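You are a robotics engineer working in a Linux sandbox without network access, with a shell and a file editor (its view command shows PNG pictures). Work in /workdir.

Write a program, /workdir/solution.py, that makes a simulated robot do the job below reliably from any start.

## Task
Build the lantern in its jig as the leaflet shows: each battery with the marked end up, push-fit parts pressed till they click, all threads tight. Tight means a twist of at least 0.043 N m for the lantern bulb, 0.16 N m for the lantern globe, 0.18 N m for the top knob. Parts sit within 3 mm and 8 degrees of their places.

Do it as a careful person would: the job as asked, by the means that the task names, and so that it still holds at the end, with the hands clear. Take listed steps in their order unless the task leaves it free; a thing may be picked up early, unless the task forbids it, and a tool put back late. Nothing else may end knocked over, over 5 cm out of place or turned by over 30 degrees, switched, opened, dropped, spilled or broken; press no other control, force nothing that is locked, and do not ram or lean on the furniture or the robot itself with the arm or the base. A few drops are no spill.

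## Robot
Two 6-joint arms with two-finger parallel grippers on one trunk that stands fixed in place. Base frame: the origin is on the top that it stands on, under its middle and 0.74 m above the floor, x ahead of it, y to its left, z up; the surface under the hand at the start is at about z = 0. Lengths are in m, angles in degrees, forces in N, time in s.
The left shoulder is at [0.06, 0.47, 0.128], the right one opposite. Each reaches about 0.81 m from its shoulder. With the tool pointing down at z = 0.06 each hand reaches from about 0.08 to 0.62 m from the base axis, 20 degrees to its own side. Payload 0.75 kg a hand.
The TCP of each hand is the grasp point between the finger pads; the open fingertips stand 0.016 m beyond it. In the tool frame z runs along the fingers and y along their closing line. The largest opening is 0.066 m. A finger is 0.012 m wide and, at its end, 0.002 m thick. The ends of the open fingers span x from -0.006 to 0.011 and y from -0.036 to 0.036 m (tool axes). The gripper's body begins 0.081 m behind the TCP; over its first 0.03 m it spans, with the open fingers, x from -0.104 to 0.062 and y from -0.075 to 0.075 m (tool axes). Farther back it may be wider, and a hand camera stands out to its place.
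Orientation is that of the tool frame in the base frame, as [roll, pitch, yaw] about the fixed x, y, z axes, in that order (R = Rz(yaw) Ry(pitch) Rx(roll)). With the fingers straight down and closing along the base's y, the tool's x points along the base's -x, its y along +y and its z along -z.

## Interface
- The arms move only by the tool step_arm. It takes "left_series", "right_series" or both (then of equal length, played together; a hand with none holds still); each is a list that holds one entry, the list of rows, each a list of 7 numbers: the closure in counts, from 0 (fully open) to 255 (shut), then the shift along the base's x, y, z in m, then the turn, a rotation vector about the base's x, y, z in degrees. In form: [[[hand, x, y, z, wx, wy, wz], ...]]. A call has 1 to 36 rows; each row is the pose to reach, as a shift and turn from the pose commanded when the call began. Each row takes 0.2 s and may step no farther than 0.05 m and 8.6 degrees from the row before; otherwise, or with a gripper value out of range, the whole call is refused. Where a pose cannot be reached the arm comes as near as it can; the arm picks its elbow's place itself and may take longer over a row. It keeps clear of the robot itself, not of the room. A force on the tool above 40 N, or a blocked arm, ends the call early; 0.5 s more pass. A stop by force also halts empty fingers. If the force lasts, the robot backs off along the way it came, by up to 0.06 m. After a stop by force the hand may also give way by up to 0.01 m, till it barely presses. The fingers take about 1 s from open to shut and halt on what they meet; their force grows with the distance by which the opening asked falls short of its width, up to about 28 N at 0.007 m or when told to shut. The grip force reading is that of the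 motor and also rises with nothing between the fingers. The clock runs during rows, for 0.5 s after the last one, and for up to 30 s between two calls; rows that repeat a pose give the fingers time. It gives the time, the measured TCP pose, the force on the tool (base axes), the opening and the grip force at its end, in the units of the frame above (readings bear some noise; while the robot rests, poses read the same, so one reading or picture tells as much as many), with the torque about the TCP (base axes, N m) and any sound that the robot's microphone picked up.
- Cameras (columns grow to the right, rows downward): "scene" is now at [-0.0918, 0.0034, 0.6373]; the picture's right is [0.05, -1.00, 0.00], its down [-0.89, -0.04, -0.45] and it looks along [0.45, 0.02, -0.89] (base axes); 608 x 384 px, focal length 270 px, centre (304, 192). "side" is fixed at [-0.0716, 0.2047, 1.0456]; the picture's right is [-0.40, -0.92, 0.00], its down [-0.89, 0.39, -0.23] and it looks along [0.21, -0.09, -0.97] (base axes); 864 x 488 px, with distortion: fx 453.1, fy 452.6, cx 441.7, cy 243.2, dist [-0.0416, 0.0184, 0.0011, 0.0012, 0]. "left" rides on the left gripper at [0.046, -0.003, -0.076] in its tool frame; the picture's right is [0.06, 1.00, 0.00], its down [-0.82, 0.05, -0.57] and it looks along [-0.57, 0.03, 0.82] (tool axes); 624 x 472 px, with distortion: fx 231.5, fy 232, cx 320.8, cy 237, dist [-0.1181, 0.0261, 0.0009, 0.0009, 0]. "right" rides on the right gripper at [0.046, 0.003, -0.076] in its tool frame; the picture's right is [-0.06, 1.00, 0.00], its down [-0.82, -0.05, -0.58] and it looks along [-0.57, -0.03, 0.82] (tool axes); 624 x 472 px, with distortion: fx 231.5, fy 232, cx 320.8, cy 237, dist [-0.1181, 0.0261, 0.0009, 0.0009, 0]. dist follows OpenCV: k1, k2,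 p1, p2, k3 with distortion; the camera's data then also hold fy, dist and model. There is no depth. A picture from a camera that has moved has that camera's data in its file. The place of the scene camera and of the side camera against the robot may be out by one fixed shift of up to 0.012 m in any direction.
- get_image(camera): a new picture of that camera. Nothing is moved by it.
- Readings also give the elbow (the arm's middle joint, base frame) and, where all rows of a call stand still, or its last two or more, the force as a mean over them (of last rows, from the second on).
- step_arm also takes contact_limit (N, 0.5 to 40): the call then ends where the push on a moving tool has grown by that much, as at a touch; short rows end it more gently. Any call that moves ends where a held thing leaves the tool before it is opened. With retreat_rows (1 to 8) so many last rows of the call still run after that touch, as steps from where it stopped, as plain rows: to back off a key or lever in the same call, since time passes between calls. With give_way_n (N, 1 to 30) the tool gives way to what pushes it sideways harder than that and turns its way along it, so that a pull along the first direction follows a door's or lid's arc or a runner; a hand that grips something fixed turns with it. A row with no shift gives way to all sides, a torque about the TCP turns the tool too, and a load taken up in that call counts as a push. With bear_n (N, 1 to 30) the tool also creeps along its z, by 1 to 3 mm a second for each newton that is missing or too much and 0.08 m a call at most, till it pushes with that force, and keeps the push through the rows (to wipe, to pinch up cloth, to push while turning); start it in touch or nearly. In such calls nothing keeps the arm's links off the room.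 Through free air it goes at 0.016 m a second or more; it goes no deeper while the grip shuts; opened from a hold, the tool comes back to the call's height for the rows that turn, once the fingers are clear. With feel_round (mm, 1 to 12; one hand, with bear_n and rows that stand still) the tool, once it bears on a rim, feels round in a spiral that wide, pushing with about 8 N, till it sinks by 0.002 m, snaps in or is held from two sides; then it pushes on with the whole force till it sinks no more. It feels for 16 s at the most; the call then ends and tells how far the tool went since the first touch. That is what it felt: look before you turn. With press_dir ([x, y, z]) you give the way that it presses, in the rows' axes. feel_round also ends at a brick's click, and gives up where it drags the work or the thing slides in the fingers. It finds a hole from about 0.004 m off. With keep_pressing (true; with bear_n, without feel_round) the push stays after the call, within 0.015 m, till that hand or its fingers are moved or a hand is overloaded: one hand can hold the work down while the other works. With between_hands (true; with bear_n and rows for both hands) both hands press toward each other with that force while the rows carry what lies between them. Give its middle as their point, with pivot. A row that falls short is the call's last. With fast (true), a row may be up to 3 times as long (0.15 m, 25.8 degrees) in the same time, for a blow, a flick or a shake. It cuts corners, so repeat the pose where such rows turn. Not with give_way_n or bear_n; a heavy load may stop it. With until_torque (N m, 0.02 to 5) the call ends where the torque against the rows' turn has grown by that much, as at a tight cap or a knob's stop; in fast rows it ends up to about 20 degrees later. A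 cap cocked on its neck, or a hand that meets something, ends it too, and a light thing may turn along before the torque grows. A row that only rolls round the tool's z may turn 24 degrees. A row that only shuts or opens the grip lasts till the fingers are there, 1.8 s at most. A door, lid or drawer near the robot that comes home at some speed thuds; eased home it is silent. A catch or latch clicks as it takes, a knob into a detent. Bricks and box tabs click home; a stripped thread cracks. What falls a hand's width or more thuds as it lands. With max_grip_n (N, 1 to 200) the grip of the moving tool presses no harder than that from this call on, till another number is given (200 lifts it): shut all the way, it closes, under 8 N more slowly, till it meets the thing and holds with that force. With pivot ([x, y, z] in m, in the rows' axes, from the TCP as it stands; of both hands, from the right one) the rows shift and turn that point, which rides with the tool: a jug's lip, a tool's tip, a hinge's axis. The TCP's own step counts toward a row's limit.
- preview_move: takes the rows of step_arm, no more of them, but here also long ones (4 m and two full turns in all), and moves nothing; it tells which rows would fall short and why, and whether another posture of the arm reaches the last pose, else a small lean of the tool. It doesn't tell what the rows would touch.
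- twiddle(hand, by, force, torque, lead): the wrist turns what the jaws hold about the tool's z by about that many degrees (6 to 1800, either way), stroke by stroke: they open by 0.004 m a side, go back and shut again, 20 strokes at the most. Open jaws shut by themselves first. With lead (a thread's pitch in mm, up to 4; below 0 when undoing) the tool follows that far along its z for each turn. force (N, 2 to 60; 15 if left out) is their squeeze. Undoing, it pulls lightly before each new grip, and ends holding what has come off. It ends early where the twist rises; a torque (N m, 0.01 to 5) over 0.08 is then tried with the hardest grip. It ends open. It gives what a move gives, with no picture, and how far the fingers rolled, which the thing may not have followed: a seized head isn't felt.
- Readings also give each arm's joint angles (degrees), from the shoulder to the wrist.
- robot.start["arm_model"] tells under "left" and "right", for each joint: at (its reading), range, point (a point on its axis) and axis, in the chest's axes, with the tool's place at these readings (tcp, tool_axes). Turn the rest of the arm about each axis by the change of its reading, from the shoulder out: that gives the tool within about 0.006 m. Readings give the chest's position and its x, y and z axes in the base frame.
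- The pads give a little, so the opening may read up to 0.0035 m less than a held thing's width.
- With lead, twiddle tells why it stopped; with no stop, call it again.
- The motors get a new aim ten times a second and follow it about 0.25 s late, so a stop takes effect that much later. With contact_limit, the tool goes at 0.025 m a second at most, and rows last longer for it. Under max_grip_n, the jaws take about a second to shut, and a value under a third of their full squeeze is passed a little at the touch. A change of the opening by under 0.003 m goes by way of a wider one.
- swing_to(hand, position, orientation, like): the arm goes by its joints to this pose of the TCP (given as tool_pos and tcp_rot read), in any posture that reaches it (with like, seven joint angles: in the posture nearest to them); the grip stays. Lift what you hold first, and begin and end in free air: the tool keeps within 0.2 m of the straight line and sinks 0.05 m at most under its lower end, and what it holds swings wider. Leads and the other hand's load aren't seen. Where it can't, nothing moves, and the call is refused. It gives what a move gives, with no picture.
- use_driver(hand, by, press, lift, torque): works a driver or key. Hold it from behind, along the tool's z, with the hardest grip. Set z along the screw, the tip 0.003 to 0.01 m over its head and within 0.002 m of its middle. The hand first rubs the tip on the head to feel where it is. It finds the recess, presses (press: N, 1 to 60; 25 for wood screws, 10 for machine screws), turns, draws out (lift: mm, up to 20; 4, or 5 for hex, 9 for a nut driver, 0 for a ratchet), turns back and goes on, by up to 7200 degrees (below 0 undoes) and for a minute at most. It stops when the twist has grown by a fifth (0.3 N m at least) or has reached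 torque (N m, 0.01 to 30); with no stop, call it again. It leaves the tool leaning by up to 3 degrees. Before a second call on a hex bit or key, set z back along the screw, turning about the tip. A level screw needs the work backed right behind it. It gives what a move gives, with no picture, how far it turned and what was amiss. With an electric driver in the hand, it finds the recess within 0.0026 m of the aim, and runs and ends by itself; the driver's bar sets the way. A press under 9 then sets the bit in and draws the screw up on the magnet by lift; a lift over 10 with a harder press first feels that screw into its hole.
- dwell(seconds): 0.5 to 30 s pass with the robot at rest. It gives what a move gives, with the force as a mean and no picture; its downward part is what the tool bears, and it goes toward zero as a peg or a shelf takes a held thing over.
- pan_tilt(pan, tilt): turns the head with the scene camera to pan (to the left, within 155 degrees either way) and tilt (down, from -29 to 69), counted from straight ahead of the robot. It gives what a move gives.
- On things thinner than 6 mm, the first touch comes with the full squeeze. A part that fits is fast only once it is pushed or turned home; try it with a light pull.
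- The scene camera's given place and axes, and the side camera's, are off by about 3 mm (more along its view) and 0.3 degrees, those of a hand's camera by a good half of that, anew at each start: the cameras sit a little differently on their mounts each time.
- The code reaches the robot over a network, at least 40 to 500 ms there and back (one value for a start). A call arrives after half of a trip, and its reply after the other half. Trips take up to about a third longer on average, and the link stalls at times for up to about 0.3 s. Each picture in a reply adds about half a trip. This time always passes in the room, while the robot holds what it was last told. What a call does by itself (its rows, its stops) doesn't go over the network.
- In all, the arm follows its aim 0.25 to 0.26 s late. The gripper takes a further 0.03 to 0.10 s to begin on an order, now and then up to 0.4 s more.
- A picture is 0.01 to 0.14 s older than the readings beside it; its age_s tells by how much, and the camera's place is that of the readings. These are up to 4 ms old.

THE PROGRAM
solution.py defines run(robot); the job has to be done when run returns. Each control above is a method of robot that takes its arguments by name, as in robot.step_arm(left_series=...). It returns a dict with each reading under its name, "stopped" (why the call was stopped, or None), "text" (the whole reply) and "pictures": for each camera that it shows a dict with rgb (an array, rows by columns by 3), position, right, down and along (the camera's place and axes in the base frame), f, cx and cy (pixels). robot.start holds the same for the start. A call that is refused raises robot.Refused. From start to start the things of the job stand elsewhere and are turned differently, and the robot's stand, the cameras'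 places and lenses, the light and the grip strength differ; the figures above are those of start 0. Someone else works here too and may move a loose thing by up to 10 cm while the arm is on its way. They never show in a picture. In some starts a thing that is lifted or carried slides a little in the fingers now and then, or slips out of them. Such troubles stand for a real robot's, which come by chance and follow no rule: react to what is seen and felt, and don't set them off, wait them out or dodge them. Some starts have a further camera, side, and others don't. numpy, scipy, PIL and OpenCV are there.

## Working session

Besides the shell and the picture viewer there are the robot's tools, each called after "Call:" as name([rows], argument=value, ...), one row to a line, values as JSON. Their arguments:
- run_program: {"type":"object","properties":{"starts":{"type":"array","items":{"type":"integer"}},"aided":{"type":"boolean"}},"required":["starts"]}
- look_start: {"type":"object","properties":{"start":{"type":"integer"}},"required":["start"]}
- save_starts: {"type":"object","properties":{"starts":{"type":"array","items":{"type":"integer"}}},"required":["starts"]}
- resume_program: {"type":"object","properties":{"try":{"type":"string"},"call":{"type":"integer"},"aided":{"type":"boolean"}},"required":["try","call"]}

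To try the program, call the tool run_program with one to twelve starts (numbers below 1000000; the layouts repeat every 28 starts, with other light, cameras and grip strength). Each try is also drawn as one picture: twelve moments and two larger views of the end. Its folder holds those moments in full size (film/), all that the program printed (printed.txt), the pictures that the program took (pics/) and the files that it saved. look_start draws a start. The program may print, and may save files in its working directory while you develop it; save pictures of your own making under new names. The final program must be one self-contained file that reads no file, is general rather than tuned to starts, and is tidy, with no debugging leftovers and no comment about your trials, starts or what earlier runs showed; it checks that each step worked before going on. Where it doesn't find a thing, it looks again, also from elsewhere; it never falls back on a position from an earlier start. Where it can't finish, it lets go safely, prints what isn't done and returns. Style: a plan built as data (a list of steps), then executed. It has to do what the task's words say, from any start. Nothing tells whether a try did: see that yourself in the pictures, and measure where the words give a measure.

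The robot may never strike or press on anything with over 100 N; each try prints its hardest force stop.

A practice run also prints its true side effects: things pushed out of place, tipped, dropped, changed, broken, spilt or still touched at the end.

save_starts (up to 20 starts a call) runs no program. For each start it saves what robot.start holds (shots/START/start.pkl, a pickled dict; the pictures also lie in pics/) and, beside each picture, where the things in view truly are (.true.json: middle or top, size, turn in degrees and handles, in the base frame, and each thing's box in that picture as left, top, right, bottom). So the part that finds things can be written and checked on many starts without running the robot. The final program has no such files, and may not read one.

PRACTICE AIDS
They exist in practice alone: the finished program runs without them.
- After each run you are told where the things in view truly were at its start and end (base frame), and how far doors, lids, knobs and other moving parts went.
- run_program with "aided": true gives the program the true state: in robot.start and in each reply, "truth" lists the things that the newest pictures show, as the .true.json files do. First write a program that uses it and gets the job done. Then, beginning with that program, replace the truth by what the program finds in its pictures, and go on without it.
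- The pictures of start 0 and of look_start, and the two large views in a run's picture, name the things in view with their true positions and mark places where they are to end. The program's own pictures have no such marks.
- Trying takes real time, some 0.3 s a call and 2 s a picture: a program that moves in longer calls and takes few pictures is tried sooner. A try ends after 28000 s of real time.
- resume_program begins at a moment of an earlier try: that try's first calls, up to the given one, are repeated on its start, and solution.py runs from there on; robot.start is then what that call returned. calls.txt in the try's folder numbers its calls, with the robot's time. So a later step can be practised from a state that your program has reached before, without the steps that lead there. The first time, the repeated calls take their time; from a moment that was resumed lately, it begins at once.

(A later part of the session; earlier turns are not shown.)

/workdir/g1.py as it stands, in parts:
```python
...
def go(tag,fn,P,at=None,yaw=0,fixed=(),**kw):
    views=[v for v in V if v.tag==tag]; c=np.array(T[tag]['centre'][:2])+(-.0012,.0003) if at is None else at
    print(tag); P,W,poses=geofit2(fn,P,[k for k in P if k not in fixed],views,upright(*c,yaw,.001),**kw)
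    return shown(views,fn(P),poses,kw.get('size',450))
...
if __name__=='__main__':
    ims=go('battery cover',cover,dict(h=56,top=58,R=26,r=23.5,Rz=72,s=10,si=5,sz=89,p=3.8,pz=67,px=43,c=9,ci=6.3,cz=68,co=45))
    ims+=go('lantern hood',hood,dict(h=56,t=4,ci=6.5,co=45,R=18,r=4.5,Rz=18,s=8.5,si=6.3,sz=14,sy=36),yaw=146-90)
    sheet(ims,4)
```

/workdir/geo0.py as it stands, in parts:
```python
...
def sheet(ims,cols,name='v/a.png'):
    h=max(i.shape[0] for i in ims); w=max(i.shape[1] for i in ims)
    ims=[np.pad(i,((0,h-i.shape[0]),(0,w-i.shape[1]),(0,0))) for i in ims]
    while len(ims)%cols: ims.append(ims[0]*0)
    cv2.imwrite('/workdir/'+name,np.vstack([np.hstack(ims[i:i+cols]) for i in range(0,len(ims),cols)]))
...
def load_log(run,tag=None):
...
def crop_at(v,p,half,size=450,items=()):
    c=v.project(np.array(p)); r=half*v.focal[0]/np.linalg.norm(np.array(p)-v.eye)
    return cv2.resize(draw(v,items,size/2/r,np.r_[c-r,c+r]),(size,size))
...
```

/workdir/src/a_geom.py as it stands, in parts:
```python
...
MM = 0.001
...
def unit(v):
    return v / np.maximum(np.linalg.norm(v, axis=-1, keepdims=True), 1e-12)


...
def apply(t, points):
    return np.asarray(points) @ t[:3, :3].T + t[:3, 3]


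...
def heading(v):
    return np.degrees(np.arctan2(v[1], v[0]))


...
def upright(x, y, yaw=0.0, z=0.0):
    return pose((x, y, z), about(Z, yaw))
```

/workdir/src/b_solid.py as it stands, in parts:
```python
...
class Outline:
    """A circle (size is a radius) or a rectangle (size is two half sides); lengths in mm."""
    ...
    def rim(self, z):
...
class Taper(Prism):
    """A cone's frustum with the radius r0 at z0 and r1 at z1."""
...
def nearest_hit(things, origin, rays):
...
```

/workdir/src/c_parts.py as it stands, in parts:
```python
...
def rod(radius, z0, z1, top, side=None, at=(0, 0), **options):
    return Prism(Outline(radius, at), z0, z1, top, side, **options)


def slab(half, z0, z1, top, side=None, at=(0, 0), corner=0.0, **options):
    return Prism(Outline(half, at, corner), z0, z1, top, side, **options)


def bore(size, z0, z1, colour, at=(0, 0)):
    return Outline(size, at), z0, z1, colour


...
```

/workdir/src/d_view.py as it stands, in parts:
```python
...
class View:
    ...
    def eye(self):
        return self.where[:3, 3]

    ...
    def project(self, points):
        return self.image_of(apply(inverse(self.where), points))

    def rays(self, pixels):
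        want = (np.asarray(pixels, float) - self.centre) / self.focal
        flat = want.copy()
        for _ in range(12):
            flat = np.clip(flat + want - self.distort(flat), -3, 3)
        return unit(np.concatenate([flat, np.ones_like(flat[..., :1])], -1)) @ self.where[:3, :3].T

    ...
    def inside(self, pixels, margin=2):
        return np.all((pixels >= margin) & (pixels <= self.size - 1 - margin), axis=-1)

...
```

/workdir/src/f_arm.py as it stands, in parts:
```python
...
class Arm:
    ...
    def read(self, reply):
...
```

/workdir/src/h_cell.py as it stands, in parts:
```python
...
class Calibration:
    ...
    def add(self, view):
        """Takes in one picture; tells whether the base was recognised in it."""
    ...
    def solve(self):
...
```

View /workdir/v/a.png

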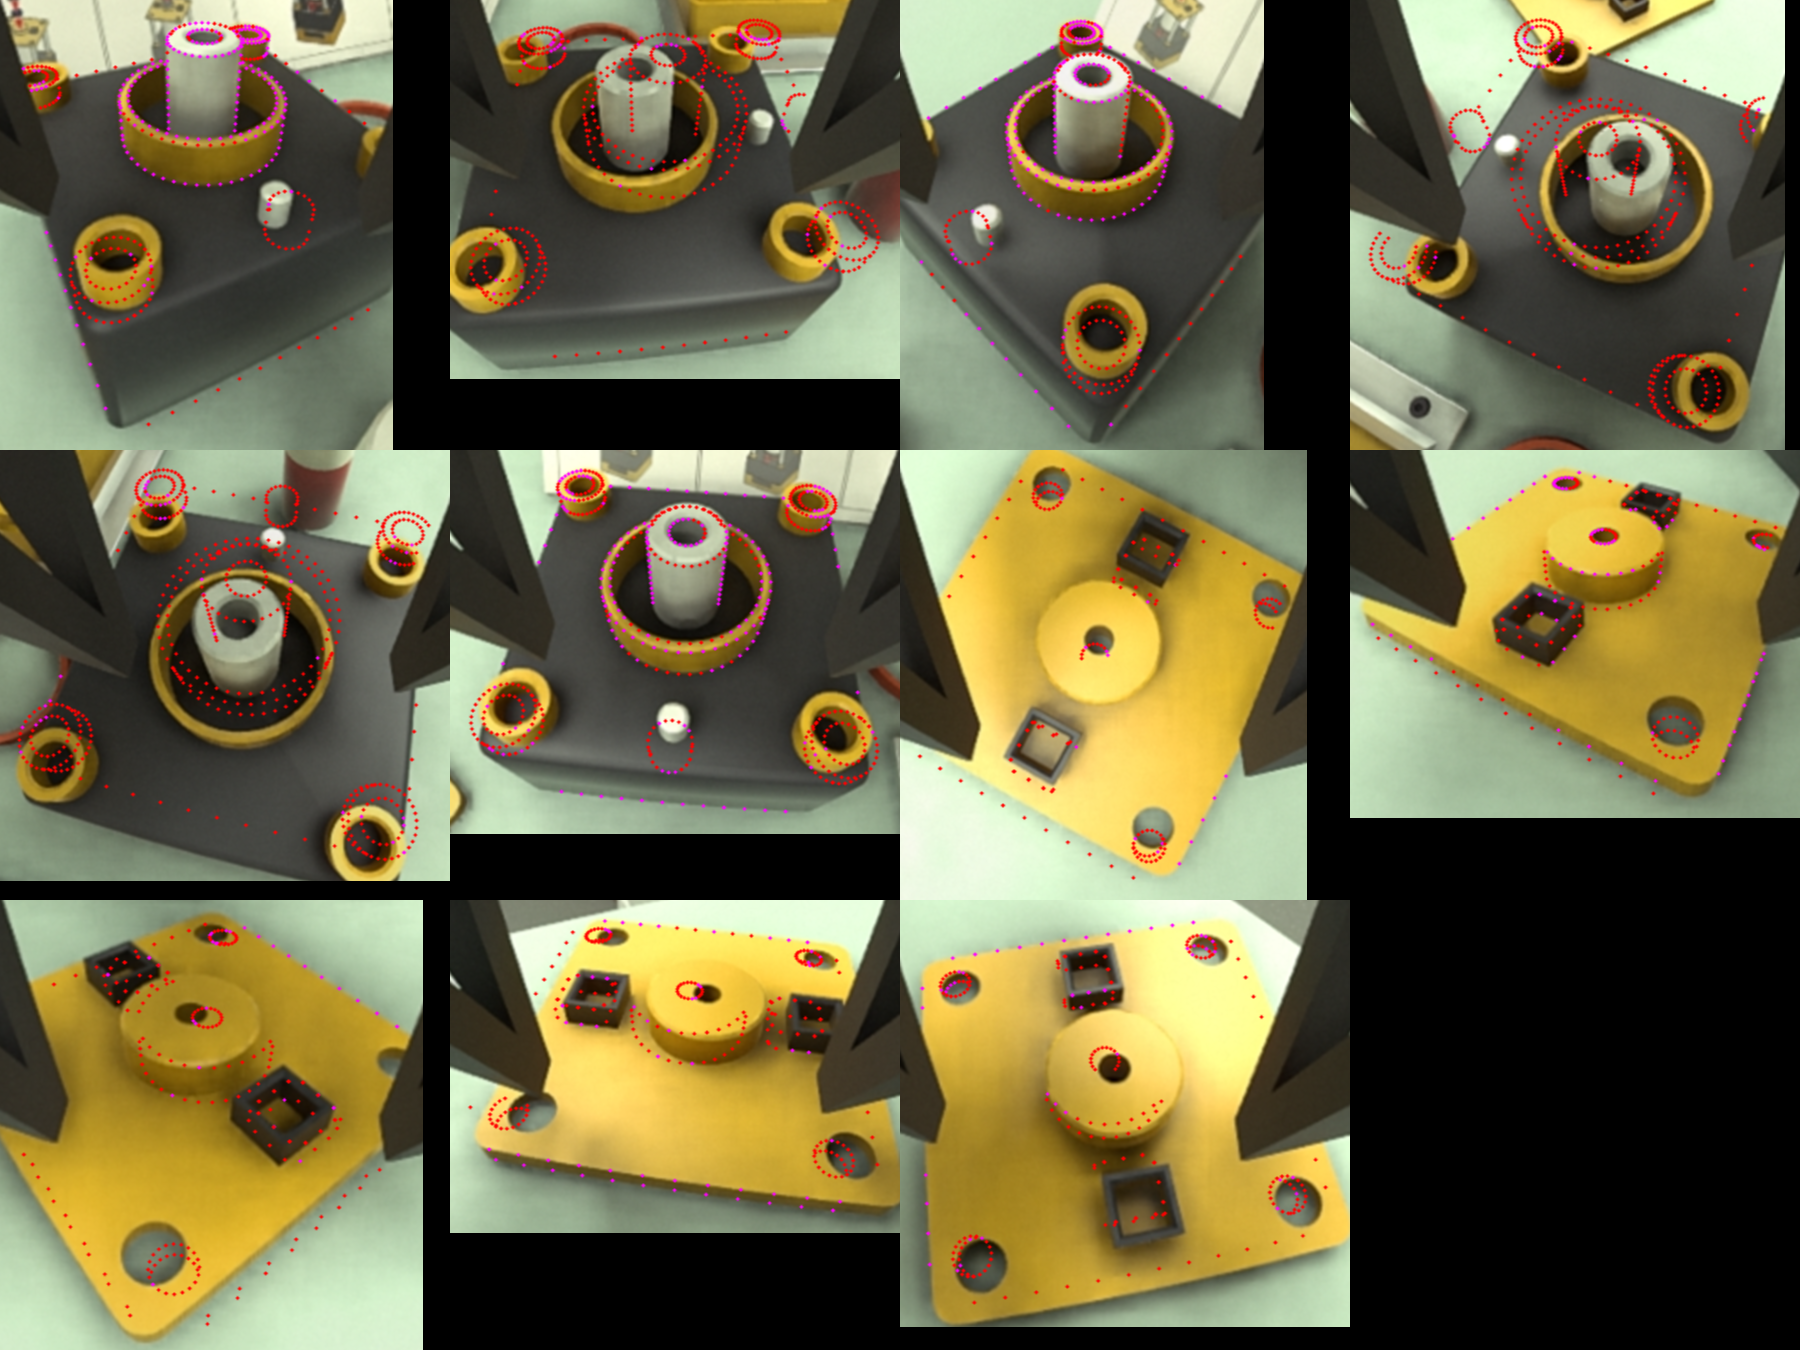

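```bash
cd /workdir; cat >> geo0.py <<'EOF'
def uncrop(v,p,half,size,px):
    c=v.project(np.array(p)); r=half*v.focal[0]/np.linalg.norm(np.array(p)-v.eye)
    return c-(np.array(px,float)%size-size/2)*2*r/size
def triang(views,pixels):
    A=np.zeros((3,3)); b=np.zeros(3); R=[]
    for v,p in zip(views,pixels):
        d=v.rays(np.array(p)); M=np.eye(3)-np.outer(d,d); A+=M; b+=M@v.eye; R.append(M)
    x=np.linalg.solve(A,b); return x,np.array([np.linalg.norm(M@(x-v.eye)) for M,v in zip(R,views)])
EOF
cat > t.py <<'EOF'
from geo0 import *
V,cell,D=load_log('007')
T={t['name']:np.array(t['centre']) for t in D['start']['truth']}
def tri(tag,c,h,size,pts,name=''):
    vs=[v for v in V if v.tag==tag]; vs=[(v,uncrop(v,c,h,size,p)) for v,p in zip(vs,pts) if p]
    x,r=triang(*zip(*vs)); print(tag,name,x/MM,r/MM)
c=T['lantern hood']
tri('lantern hood',c,.075,600,[(292,255),(894,248),(1464,264),(331,860),(927,905)],'hole')
tri('lantern hood',c,.075,600,[(232,54),(845,182),(1422,538),None,(1146,1066)],'corner')
c=T['battery cover']+[0,0,.02]
tri('battery cover',c,.085,600,[(285,209),(868,236),(1521,217),(331,868),(891,888),(1499,819)],'socket')
tri('battery cover',c,.085,600,[(364,379),(1015,295),(1403,374),(194,855),(927,806),(1486,1018)],'peg')
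tri('battery cover',c,.085,600,[(191,441),(1063,430),None,(257,751),(1057,827),(1317,1002)],'corner')
tri('battery cover',c,.085,600,[(283,282),(868,300),(1519,283),(328,915),(893,932),(1499,875)],'ring')
EOF
python3 t.py
```

```text
lantern hood hole [319.95 433.77  18.72] [0.61 0.13 0.3  0.48 0.49]
lantern hood corner [357.26 455.36   6.16] [22.8  14.44 58.15 24.82]
battery cover socket [398.22 280.85  89.67] [0.35 0.67 0.14 0.46 0.28 0.34]
battery cover peg [355.71 280.68  64.47] [0.47 0.52 0.25 0.9  0.35 0.36]
battery cover corner [355.51 323.19  65.  ] [0.82 1.09 1.13 1.15 0.49]
battery cover ring [399.13 280.23  65.09] [0.77 0.66 0.52 1.23 0.56 0.88]
```

```bash
cd /workdir; cat >> t.py <<'EOF'
def tri2(tag,h,size,pts,n=None,c=None):
    vs=[v for v in V if v.tag==tag]; vs=vs[-n:] if n else vs
    c=T[tag] if c is None else c
    x,r=triang(*zip(*[(v,uncrop(v,c,h,size,p)) for v,p in zip(vs,pts) if p])); print(tag,x/MM,(x-c)/MM,r/MM)
tri2('contact disc',.05,360,[(171,139),(562,150)],2)
tri2('diffuser tube',.04,360,[(1632,72),(165,443)],2)
tri2('sealing washer',.025,360,[(589,503),(931,571)],2)
tri2('reflector cone',.035,360,[(205,862),(568,831),(884,825),(1287,864)],4)
tri2('lantern bulb',.028,360,[(1640,853),(200,1147),(510,1152),(940,1185)],4)
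tri2('lantern globe',.09,450,[(203,78),(669,112),(1150,131),(1594,161)])
tri2('knob',.03,360,[(1314,1205),(1628,1178)],2,np.array([.11,-.105,.01]))
print(D['start']['chest position'],D['start']['arm_model']['left']['point'][:2])
EOF
python3 t.py | tail -8
```

```text
contact disc [ 90.62 281.28  16.63] [7.62 1.28 8.63] [0.02 0.02]
diffuser tube [418.24  30.87  48.19] [ 8.24  0.87 24.19] [0.05 0.05]
sealing washer [266.53  -7.44   8.22] [7.53 1.56 4.22] [0.42 0.42]
reflector cone [ 238.02 -197.95   26.61] [ 7.02  1.05 12.61] [0.72 0.25 0.45 0.99]
lantern bulb [ 305.43 -276.4    35.39] [ 6.43  0.6  16.39] [0.77 0.32 0.55 0.86]
lantern globe [160.58  66.31 124.25] [ 7.58  1.31 62.25] [0.24 0.51 0.4  0.28]
knob [ 119.16 -105.17   19.97] [ 9.16 -0.17  9.97] [0.15 0.15]
[-0.0003, -0.0001, 0.1282] [[0.06, 0.47, -0.048], [0.06, 0.47, 0.0]]
```

```bash
cd /workdir; sed -i 's/+(-.0012,.0003)/+(.0078,.0010)/' g1.py; python3 - <<'EOF'
s=open('/workdir/g1.py').read()
s=s.replace("dict(h=56,top=58,R=26,r=23.5,Rz=72,s=10,si=5,sz=89,p=3.8,pz=67,px=43,c=9,ci=6.3,cz=68,co=45)","dict(h=56,top=53,R=26,r=23.5,Rz=65,s=10.5,si=5,sz=89,p=3.8,pz=63,px=42.5,c=9,ci=6.3,cz=64,co=42.7)")
s=s.replace("dict(h=56,t=4,ci=6.5,co=45,R=18,r=4.5,Rz=18,s=8.5,si=6.3,sz=14,sy=36)","dict(h=56,t=5,ci=6.5,co=42.7,R=18,r=4.5,Rz=18,s=8.5,si=6.3,sz=14,sy=34.5)")
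open('/workdir/g1.py','w').write(s)
EOF
python3 g1.py
```

```text
battery cover
h=55.20(0.15) top=55.84(0.51) R=26.42(0.06) r=23.76(0.05) Rz=70.32(0.51) s=11.23(0.03) si=5.19(0.04) sz=90.79(0.52) p=4.05(0.03) pz=64.81(0.52) px=43.42(0.10) c=9.63(0.02) ci=6.06(0.02) cz=65.39(0.51) co=43.30(0.09)  med res 0.23
   at [398.64 280.45  -1.44] sd z 0.62 yaw 0.0 view shifts [0.3  0.2  0.31 0.28 0.33 0.44]
lantern hood
h=56.60(0.13) t=4.36(0.08) ci=6.68(0.02) co=43.40(0.10) R=19.31(0.07) r=4.36(0.04) Rz=16.31(0.10) s=8.75(0.03) si=8.76(0.05) sz=13.49(0.10) sy=36.28(0.09)  med res 0.17
   at [320.14 433.59   1.51] sd z 0.35 yaw 55.9 view shifts [0.34 0.34 0.2  0.08 0.18]
```

View /workdir/v/a.png

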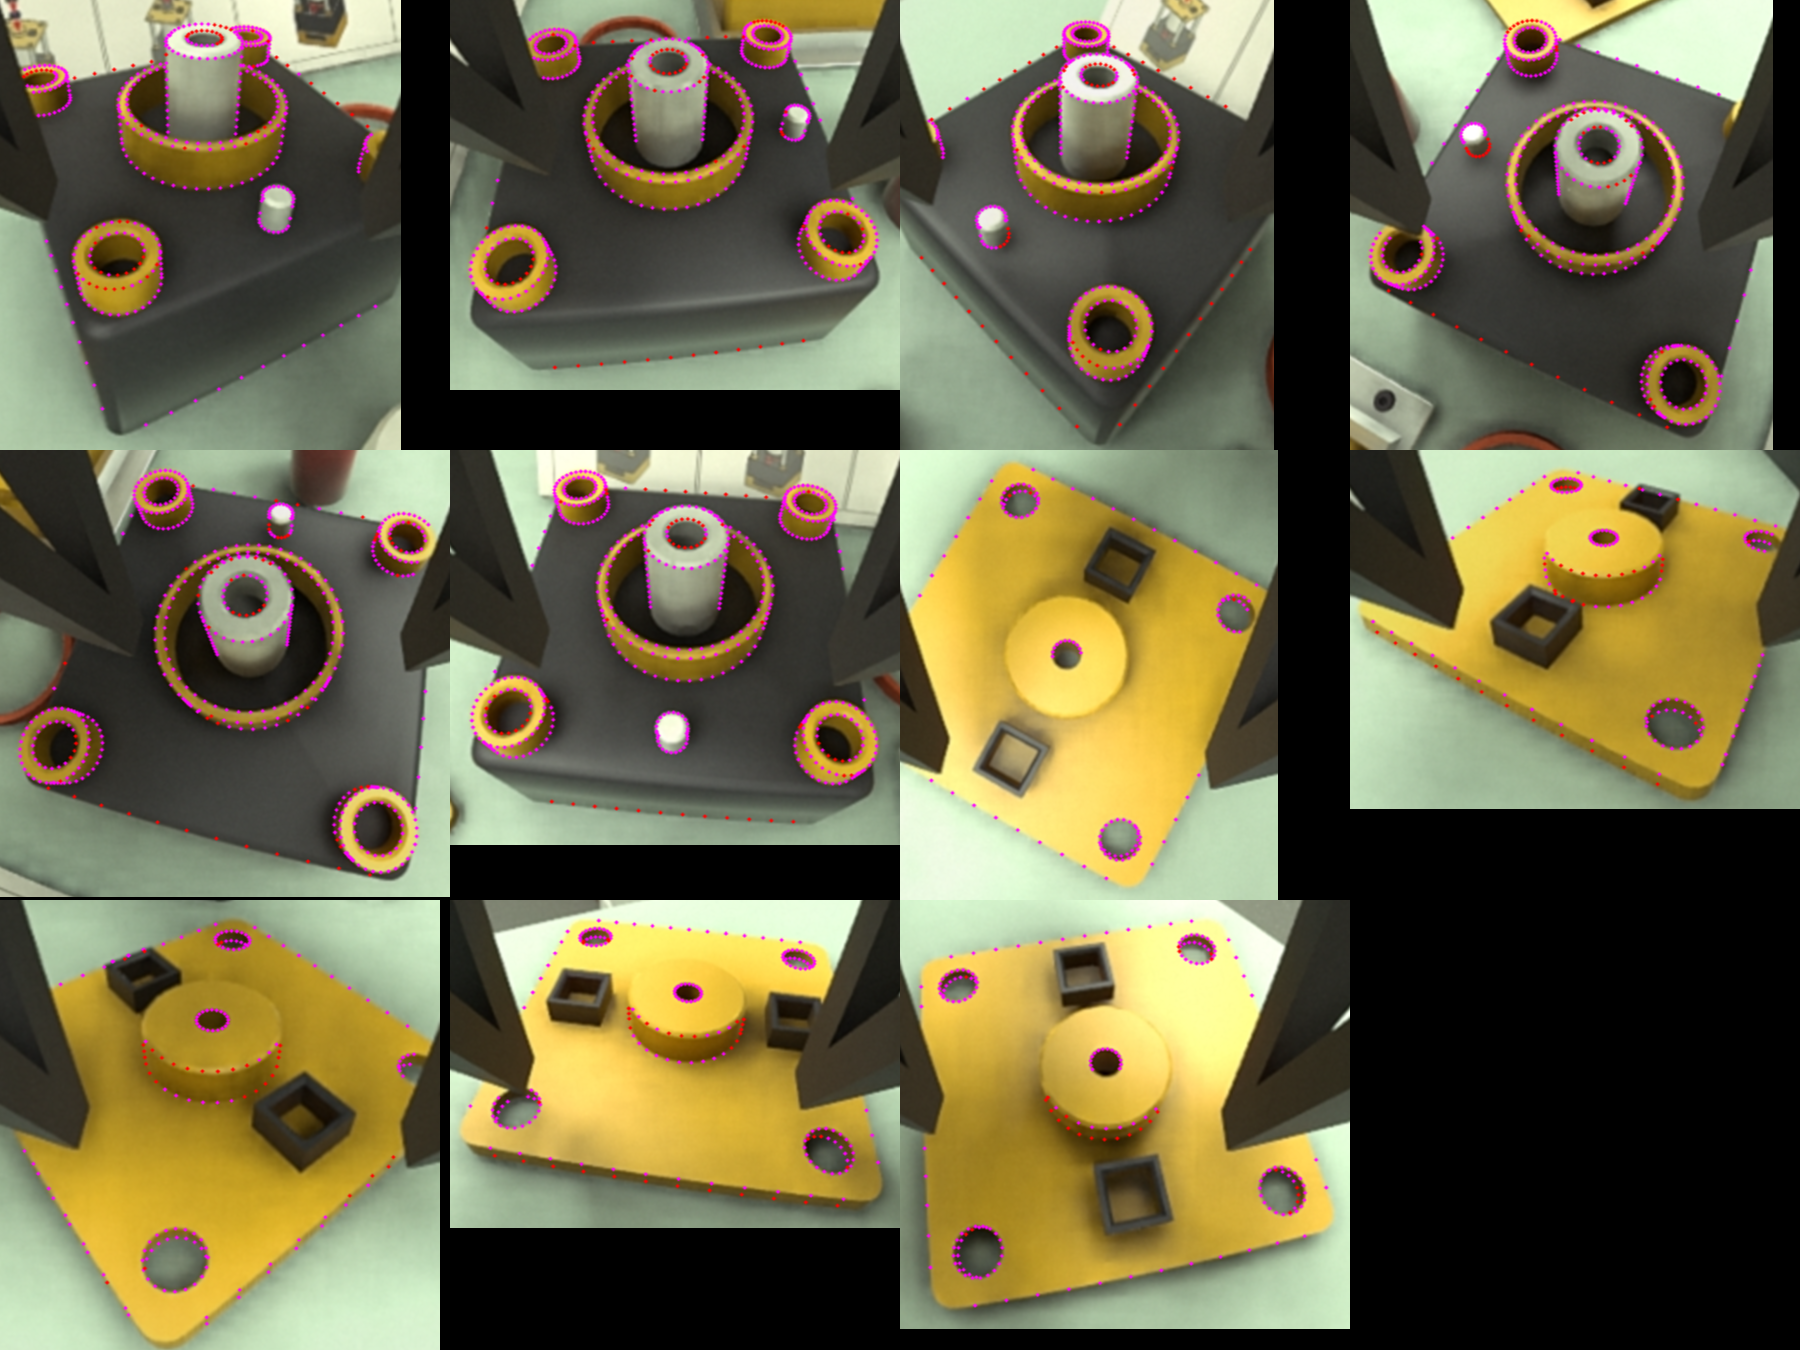

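```bash
cd /workdir; python3 - <<'EOF'
import json,glob,collections
S=collections.defaultdict(set)
for f in glob.glob('shots/*/pics/000_side.true.json'):
    for t in json.load(open(f))['things']: S[t['name']].add(tuple(t['size']))
print({k:v for k,v in S.items() if len(v)>1})
EOF
cat > g2.py <<'EOF'
from g1 import *
def disc(P): return [rod(P['R'],0,P['t'],'green',edges='tb'),rod(P['g'],P['t'],P['t']+.1,'gold',holes=[bore(P['gi'],0,P['t']+.1,'green')],edges='th'),rod(P['h'],P['t'],P['hz'],'black',holes=[bore(P['hi'],0,P['hz'],'pit')])]
def ring(col,ins):
    return lambda P:[rod(P['R'],0,P['z'],col,holes=[bore(P['r'],0,P['z'],ins)])]
def cap(col):
    return lambda P:[rod(P['R'],0,P['z']-P['c'],col),Taper(P['R'],P['R']-P['c'],P['z']-P['c'],P['z'],col,edges='t')]
def cone(P): return [rod(P['R'],0,P['m'],'any',edges='tb'),Taper(P['R'],P['Rt'],P['m'],P['z'],'any',holes=[bore(P['r'],0,P['z'],'black')],edges='th')]
def bulb(P): return [rod(P['t'],0,P['a'],'chalk',edges='bf'),Taper(P['t'],P['R'],P['a'],P['b'],'cream',edges=''),rod(P['R'],P['b'],P['c'],'cream'),Taper(P['R'],P['Rt'],P['c'],P['z'],'cream',edges='t')]
def globe(P): return [rod(P['R'],P['a'],P['b'],'black'),rod(P['s'],P['b'],P['z'],'steel',edges='tbf'),rod(P['R0'],0,P['c'],'slate',edges='b')]
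def battery(P): return [rod(P['R'],0,P['a'],'red'),rod(P['R'],P['a'],P['b'],'white',edges='tf'),rod(P['n'],P['b'],P['z'],'white','chalk',edges='tb')]
if __name__=='__main__':
    kw=dict(loose=(3,3,.7,.01,.01,.01))
    ims=go('contact disc',disc,dict(R=42,t=3,g=38.5,gi=26.5,h=12,hz=15,hi=5),**kw)[1:3]
    ims+=go('globe gasket',ring('orange','orange'),dict(R=30,r=26.7,z=8),**kw)[1:]
    ims+=go('diffuser tube',ring('white','slate'),dict(R=14.5,r=11.7,z=48),**kw)[:2]
    ims+=go('sealing washer',ring('blue','pit'),dict(R=13,r=4.5,z=8),**kw)[1:]
    ims+=go('switch button',cap('red'),dict(R=9,c=1,z=15),**kw)[1:]
    ims+=go('knob',cap('black'),dict(R=15,c=1.5,z=20),at=(.119,-.105),**kw)[1:]
    ims+=go('reflector cone',cone,dict(R=22.5,m=16,Rt=15.5,r=11.7,z=27),**kw)[1:3]
    ims+=go('lantern bulb',bulb,dict(t=4.7,a=11,R=8.5,b=17,c=32,Rt=6,z=37),at=(.3055,-.2764),**kw)[1:3]
    ims+=go('lantern globe',globe,dict(R=30,a=88,b=96,s=4,z=124,R0=30,c=8),**kw)[:2]
    ims+=go('large battery',battery,dict(R=16.5,a=46,b=59.5,n=4.7,z=61),**kw)[:2]
    sheet([cv2.resize(i,(360,360)) for i in ims],5)
EOF
python3 g2.py
```

```text
{}
contact disc
R=42.27(0.11) t=2.85(0.17) g=38.36(0.10) gi=26.99(0.07) h=12.07(0.04) hz=15.02(0.17) hi=5.20(0.04)  med res 0.09
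   at [ 91.54 280.55   0.22] sd z 0.39 yaw 0.0 view shifts [0.31 0.53 0.23 0.43]
globe gasket
R=30.20(0.09) r=26.90(0.09) z=7.16(0.17)  med res 0.14
   at [415.27 170.42   0.7 ] sd z 0.45 yaw 0.0 view shifts [0.21 0.43 0.3 ]
diffuser tube
R=14.55(0.07) r=11.44(0.06) z=47.42(0.27)  med res 0.22
   at [418.08  30.4    0.39] sd z 0.52 yaw 0.0 view shifts [0.47 0.21 0.14]
sealing washer
R=12.97(0.06) r=4.49(0.06) z=6.83(0.20)  med res 0.12
   at [267.12  -7.62   0.96] sd z 0.49 yaw 0.0 view shifts [0.16 0.2  0.21]
switch button
R=8.69(0.05) c=-0.09(0.06) z=13.76(0.18)  med res 0.17
   at [ 264.98 -119.57    0.57] sd z 0.45 yaw -0.0 view shifts [0.96 0.15 0.7 ]
knob
R=15.06(0.07) c=1.47(0.27) z=18.83(0.28)  med res 0.18
   at [ 118.96 -105.66    0.94] sd z 0.45 yaw -0.0 view shifts [0.44 0.51 0.32]
reflector cone
R=22.57(0.08) m=17.05(0.27) Rt=15.59(0.10) r=11.21(0.05) z=25.96(0.15)  med res 0.12
   at [ 238.39 -198.29    0.86] sd z 0.38 yaw 0.0 view shifts [0.44 0.2  0.27 0.59]
lantern bulb
t=4.91(0.08) a=11.00(2.00) R=8.49(0.04) b=18.70(0.30) c=30.74(0.33) Rt=6.00(0.10) z=35.84(0.26)  med res 0.19
   at [ 305.46 -276.5    -0.3 ] sd z 0.41 yaw 0.0 view shifts [0.33 0.09 0.32 0.76]
lantern globe
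R=29.72(0.08) a=79.97(0.43) b=87.32(0.42) s=4.00(0.03) z=122.62(0.46) R0=30.05(0.17) c=8.00(2.00)  med res 0.18
   at [160.88  66.25  -0.07] sd z 0.53 yaw 0.0 view shifts [0.2  0.27 0.2  0.48]
large battery
R=16.20(0.07) a=45.01(0.24) b=58.96(0.27) n=4.73(0.11) z=60.96(0.30)  med res 0.22
   at [285.16 289.03   0.85] sd z 0.50 yaw 0.0 view shifts [0.44 0.55 0.54]
```

View /workdir/v/a.png

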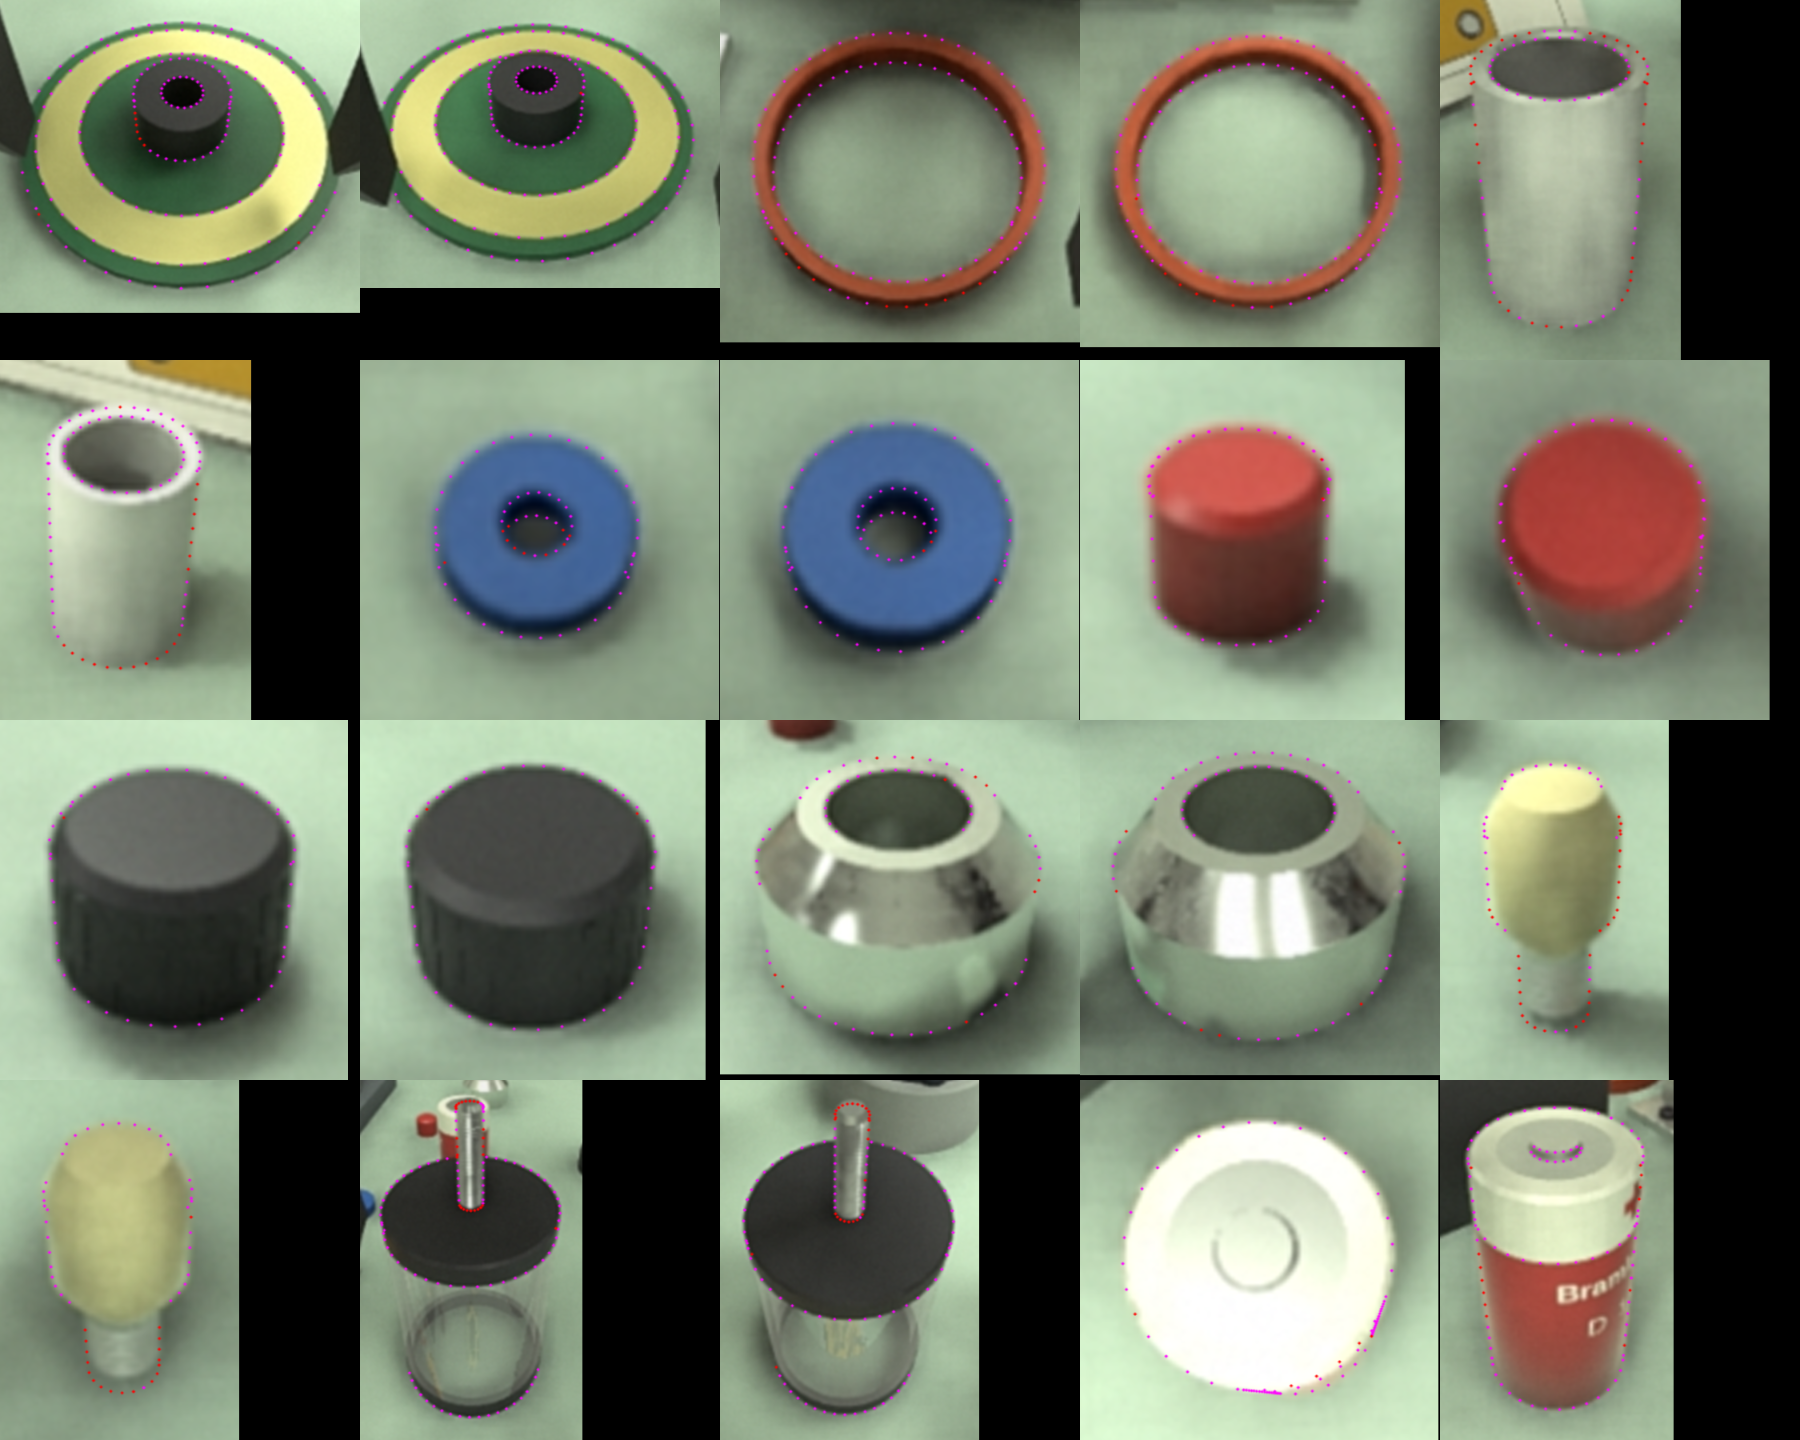

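```bash
cd /workdir; cat > g3.py <<'EOF'
from g1 import *
def tri(tag,c,h,size,pts,name=''):
    vs=[v for v in V if v.tag==tag]; vs=[(v,uncrop(v,c,h,size,p)) for v,p in zip(vs,pts) if p]
    x,r=triang(*zip(*vs)); print(tag,name,x/MM,r/MM); return x
c=np.array([.42,-.12,.045])
a=tri('handle',c,.075,450,[None,(750,542),None,(1536,751),(235,968)]); b=tri('handle',c,.075,450,[None,(721,754),None,(1437,510),(400,1155)])
c=np.array([.326,-.06,.02])
e=tri('rack',c,.12,450,[(620,1094),(1014,1161)]); f=tri('rack',c,.12,450,[(812,1175),(1238,1071)]); tri('rack',c,.12,450,[(826,952),(1257,909)])
def handle(P): return [slab((P['w'],P['L']),P['a'],P['z'],'black',corner=1.0),*[slab((P['l'],P['l']),10,P['a'],'black',at=(0,y),edges='f') for y in (-P['y'],P['y'])],
   slab((P['sw'],P['sl']),0,P['st'],'slate',edges='tb'),*[slab((P['k'],P['k']),P['st'],P['kz'],'slate',at=(0,y),edges='t',holes=[bore((P['ki'],P['ki']),0,P['kz'],'pit',(0,y))]) for y in (-P['y'],P['y'])]]
def rack(P): return [slab((P['w'],P['L']),0,P['z'],'slate',holes=[bore(P['r'],6,P['z'],'pit',(0,P['p']*i)) for i in (-2,-1,0,1,2)]),*[rod(P['b'],6,P['bz'],'steel',at=(0,P['p']*i),edges='tf') for i in (-2,-1,0,1)]]
kw=dict(loose=(3,3,.7,.01,.01,3))
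ims=go('handle',handle,dict(w=6.5,L=42,a=a[2]/MM-12,z=a[2]/MM,l=6,y=36,sw=17,sl=52,st=4,k=9.5,kz=12,ki=7),at=((a+b)/2)[:2],yaw=heading(a-b)-90,**kw)
for v in V:
    if v.tag=='guard bar': v.tag='rack'
ims+=go('rack',rack,dict(w=16,L=105,z=e[2]/MM,r=6.5,p=45,b=6,bz=110),at=(.339,-.093),yaw=11,**kw)
sheet(ims,4)
EOF
python3 g3.py
```

```text
handle  [436.66 -88.85  81.29] [0.71 0.36 0.61]
handle  [ 452.92 -166.78   81.18] [0.41 0.81 0.78]
rack  [321.49  -3.79  19.72] [0.01 0.01]
rack  [ 346.51 -136.94   19.99] [0.02 0.02]
rack  [ 346.7  -136.05  108.87] [0.7 0.7]
handle
w=6.61(0.05) L=40.89(0.15) a=67.91(0.36) z=78.48(0.33) l=5.92(0.04) y=36.24(0.10) sw=20.68(0.08) sl=53.16(0.13) st=1.69(0.35) k=7.74(0.21) kz=15.45(0.47) ki=7.00(2.00)  med res 0.25
   at [ 445.03 -128.6     0.7 ] sd z 0.46 yaw 11.9 view shifts [0.81 1.78 1.15 0.59 1.61]
rack
w=19.75(0.09) L=109.41(0.20) z=20.22(0.25) r=5.59(0.08) p=44.84(0.08) b=5.93(0.02) bz=108.52(0.27)  med res 0.28
   at [337.88 -93.83   0.32] sd z 0.37 yaw 10.7 view shifts [0.47 0.28 0.74 0.48 1.03 0.66]
```

View /workdir/v/a.png

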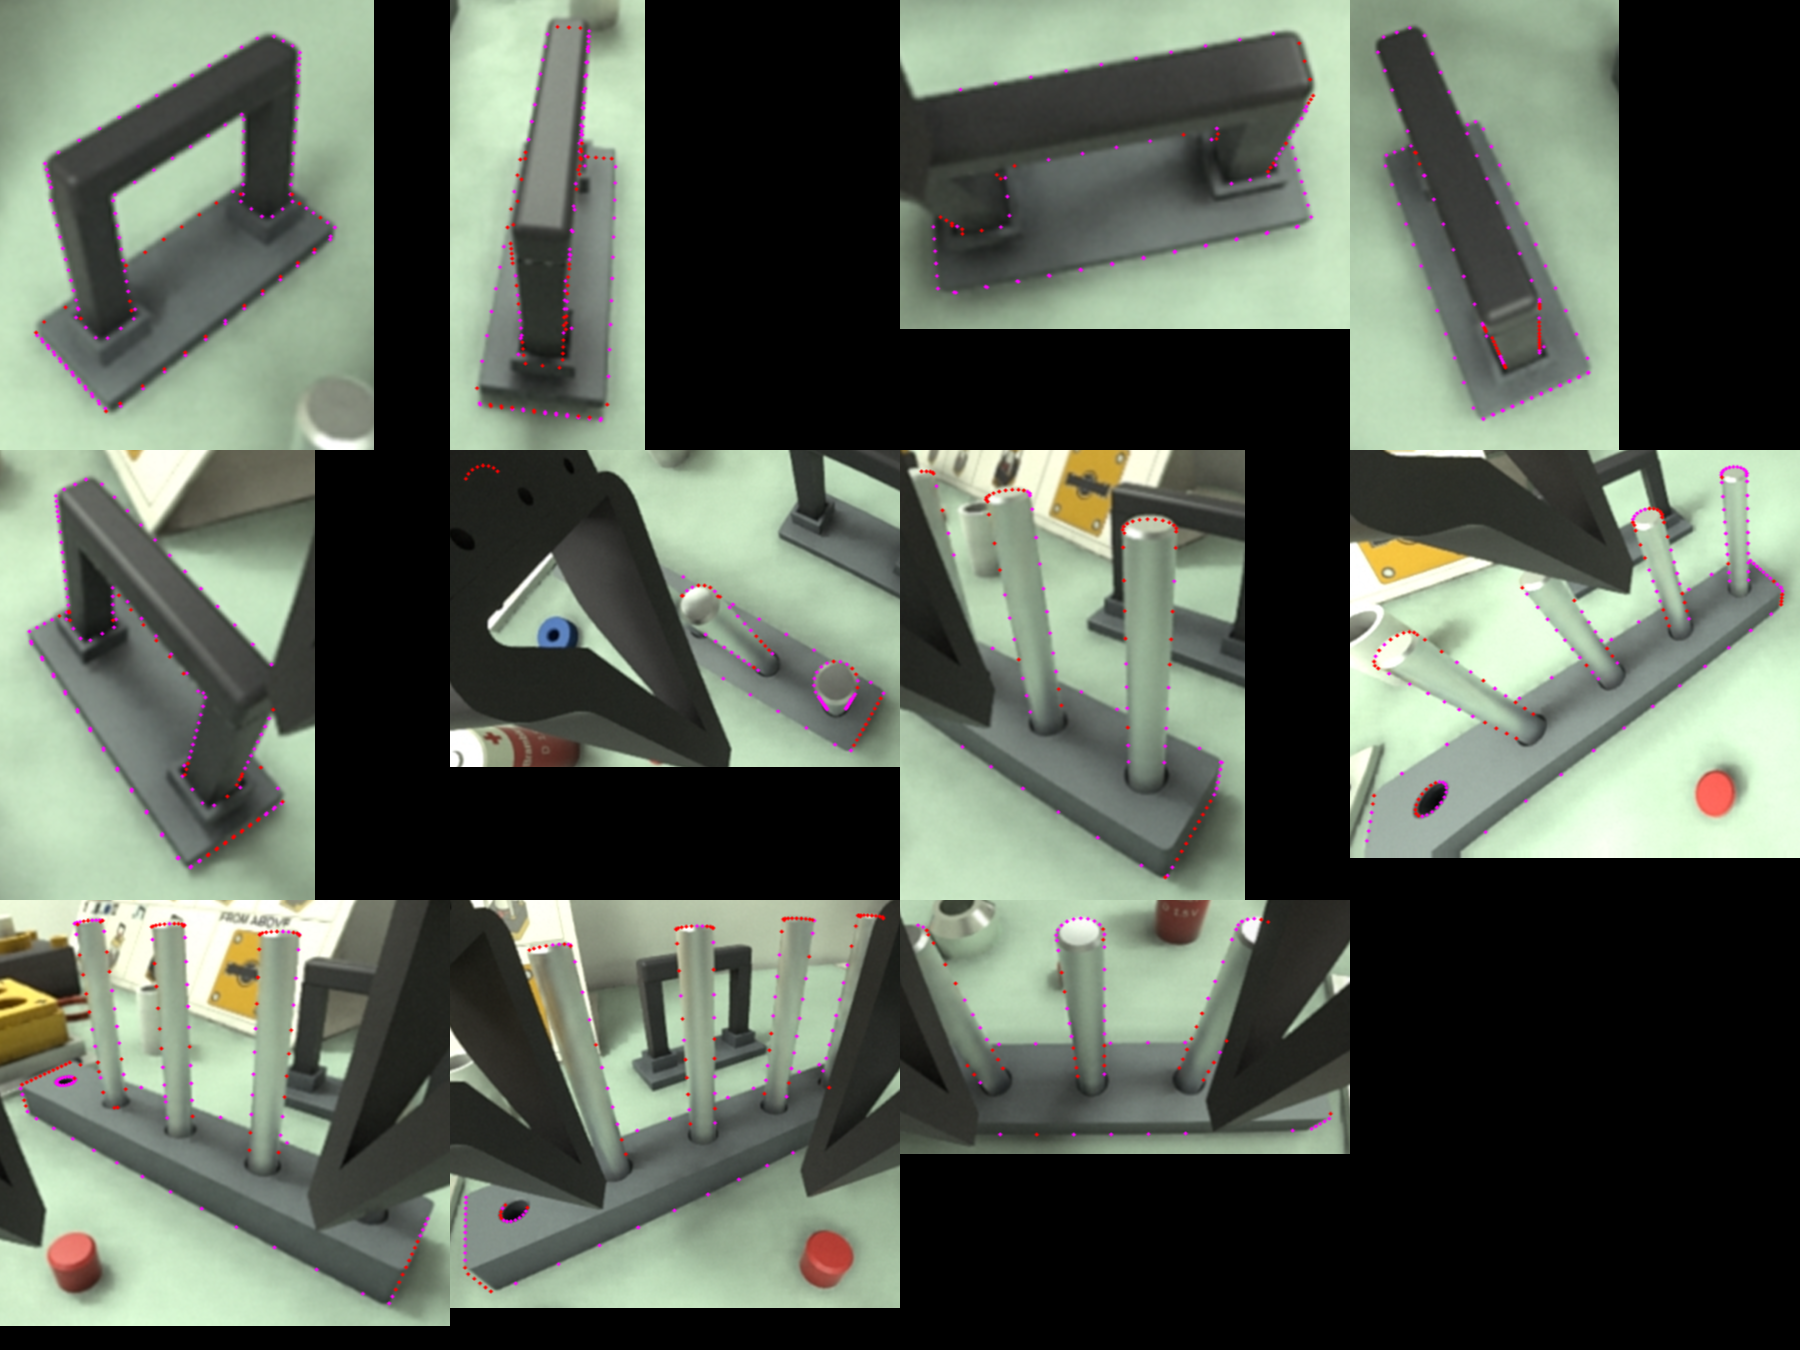

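```bash
cd /workdir; cat > t.py <<'EOF'
from geo0 import *
V,cell,D=load_log('007')
W=upright(.33788,-.09383,10.7); ims=[]
for i in (2,1):
  p=apply(W,(0,.045*i,.0203)); c=[]
  for v in V:
    px=v.project(p)
    if v.inside(px,20) and (p-v.eye)@v.where[:3,2]>0 and nearest_hit(v.others,v.eye,unit(p-v.eye)[None])[0][0]>1 and unit(v.eye-p)[2]>.5: c.append((np.linalg.norm(p-v.eye),v))
  for d,v in sorted(c,key=lambda a:a[0])[:4]:
    ims.append(crop_at(v,p,.016,400,[(v.project(p+Outline(6).rim(0)[0][0]),(255,0,255))]))
sheet(ims,4)
EOF
python3 t.py
```

```text
(no output)
```

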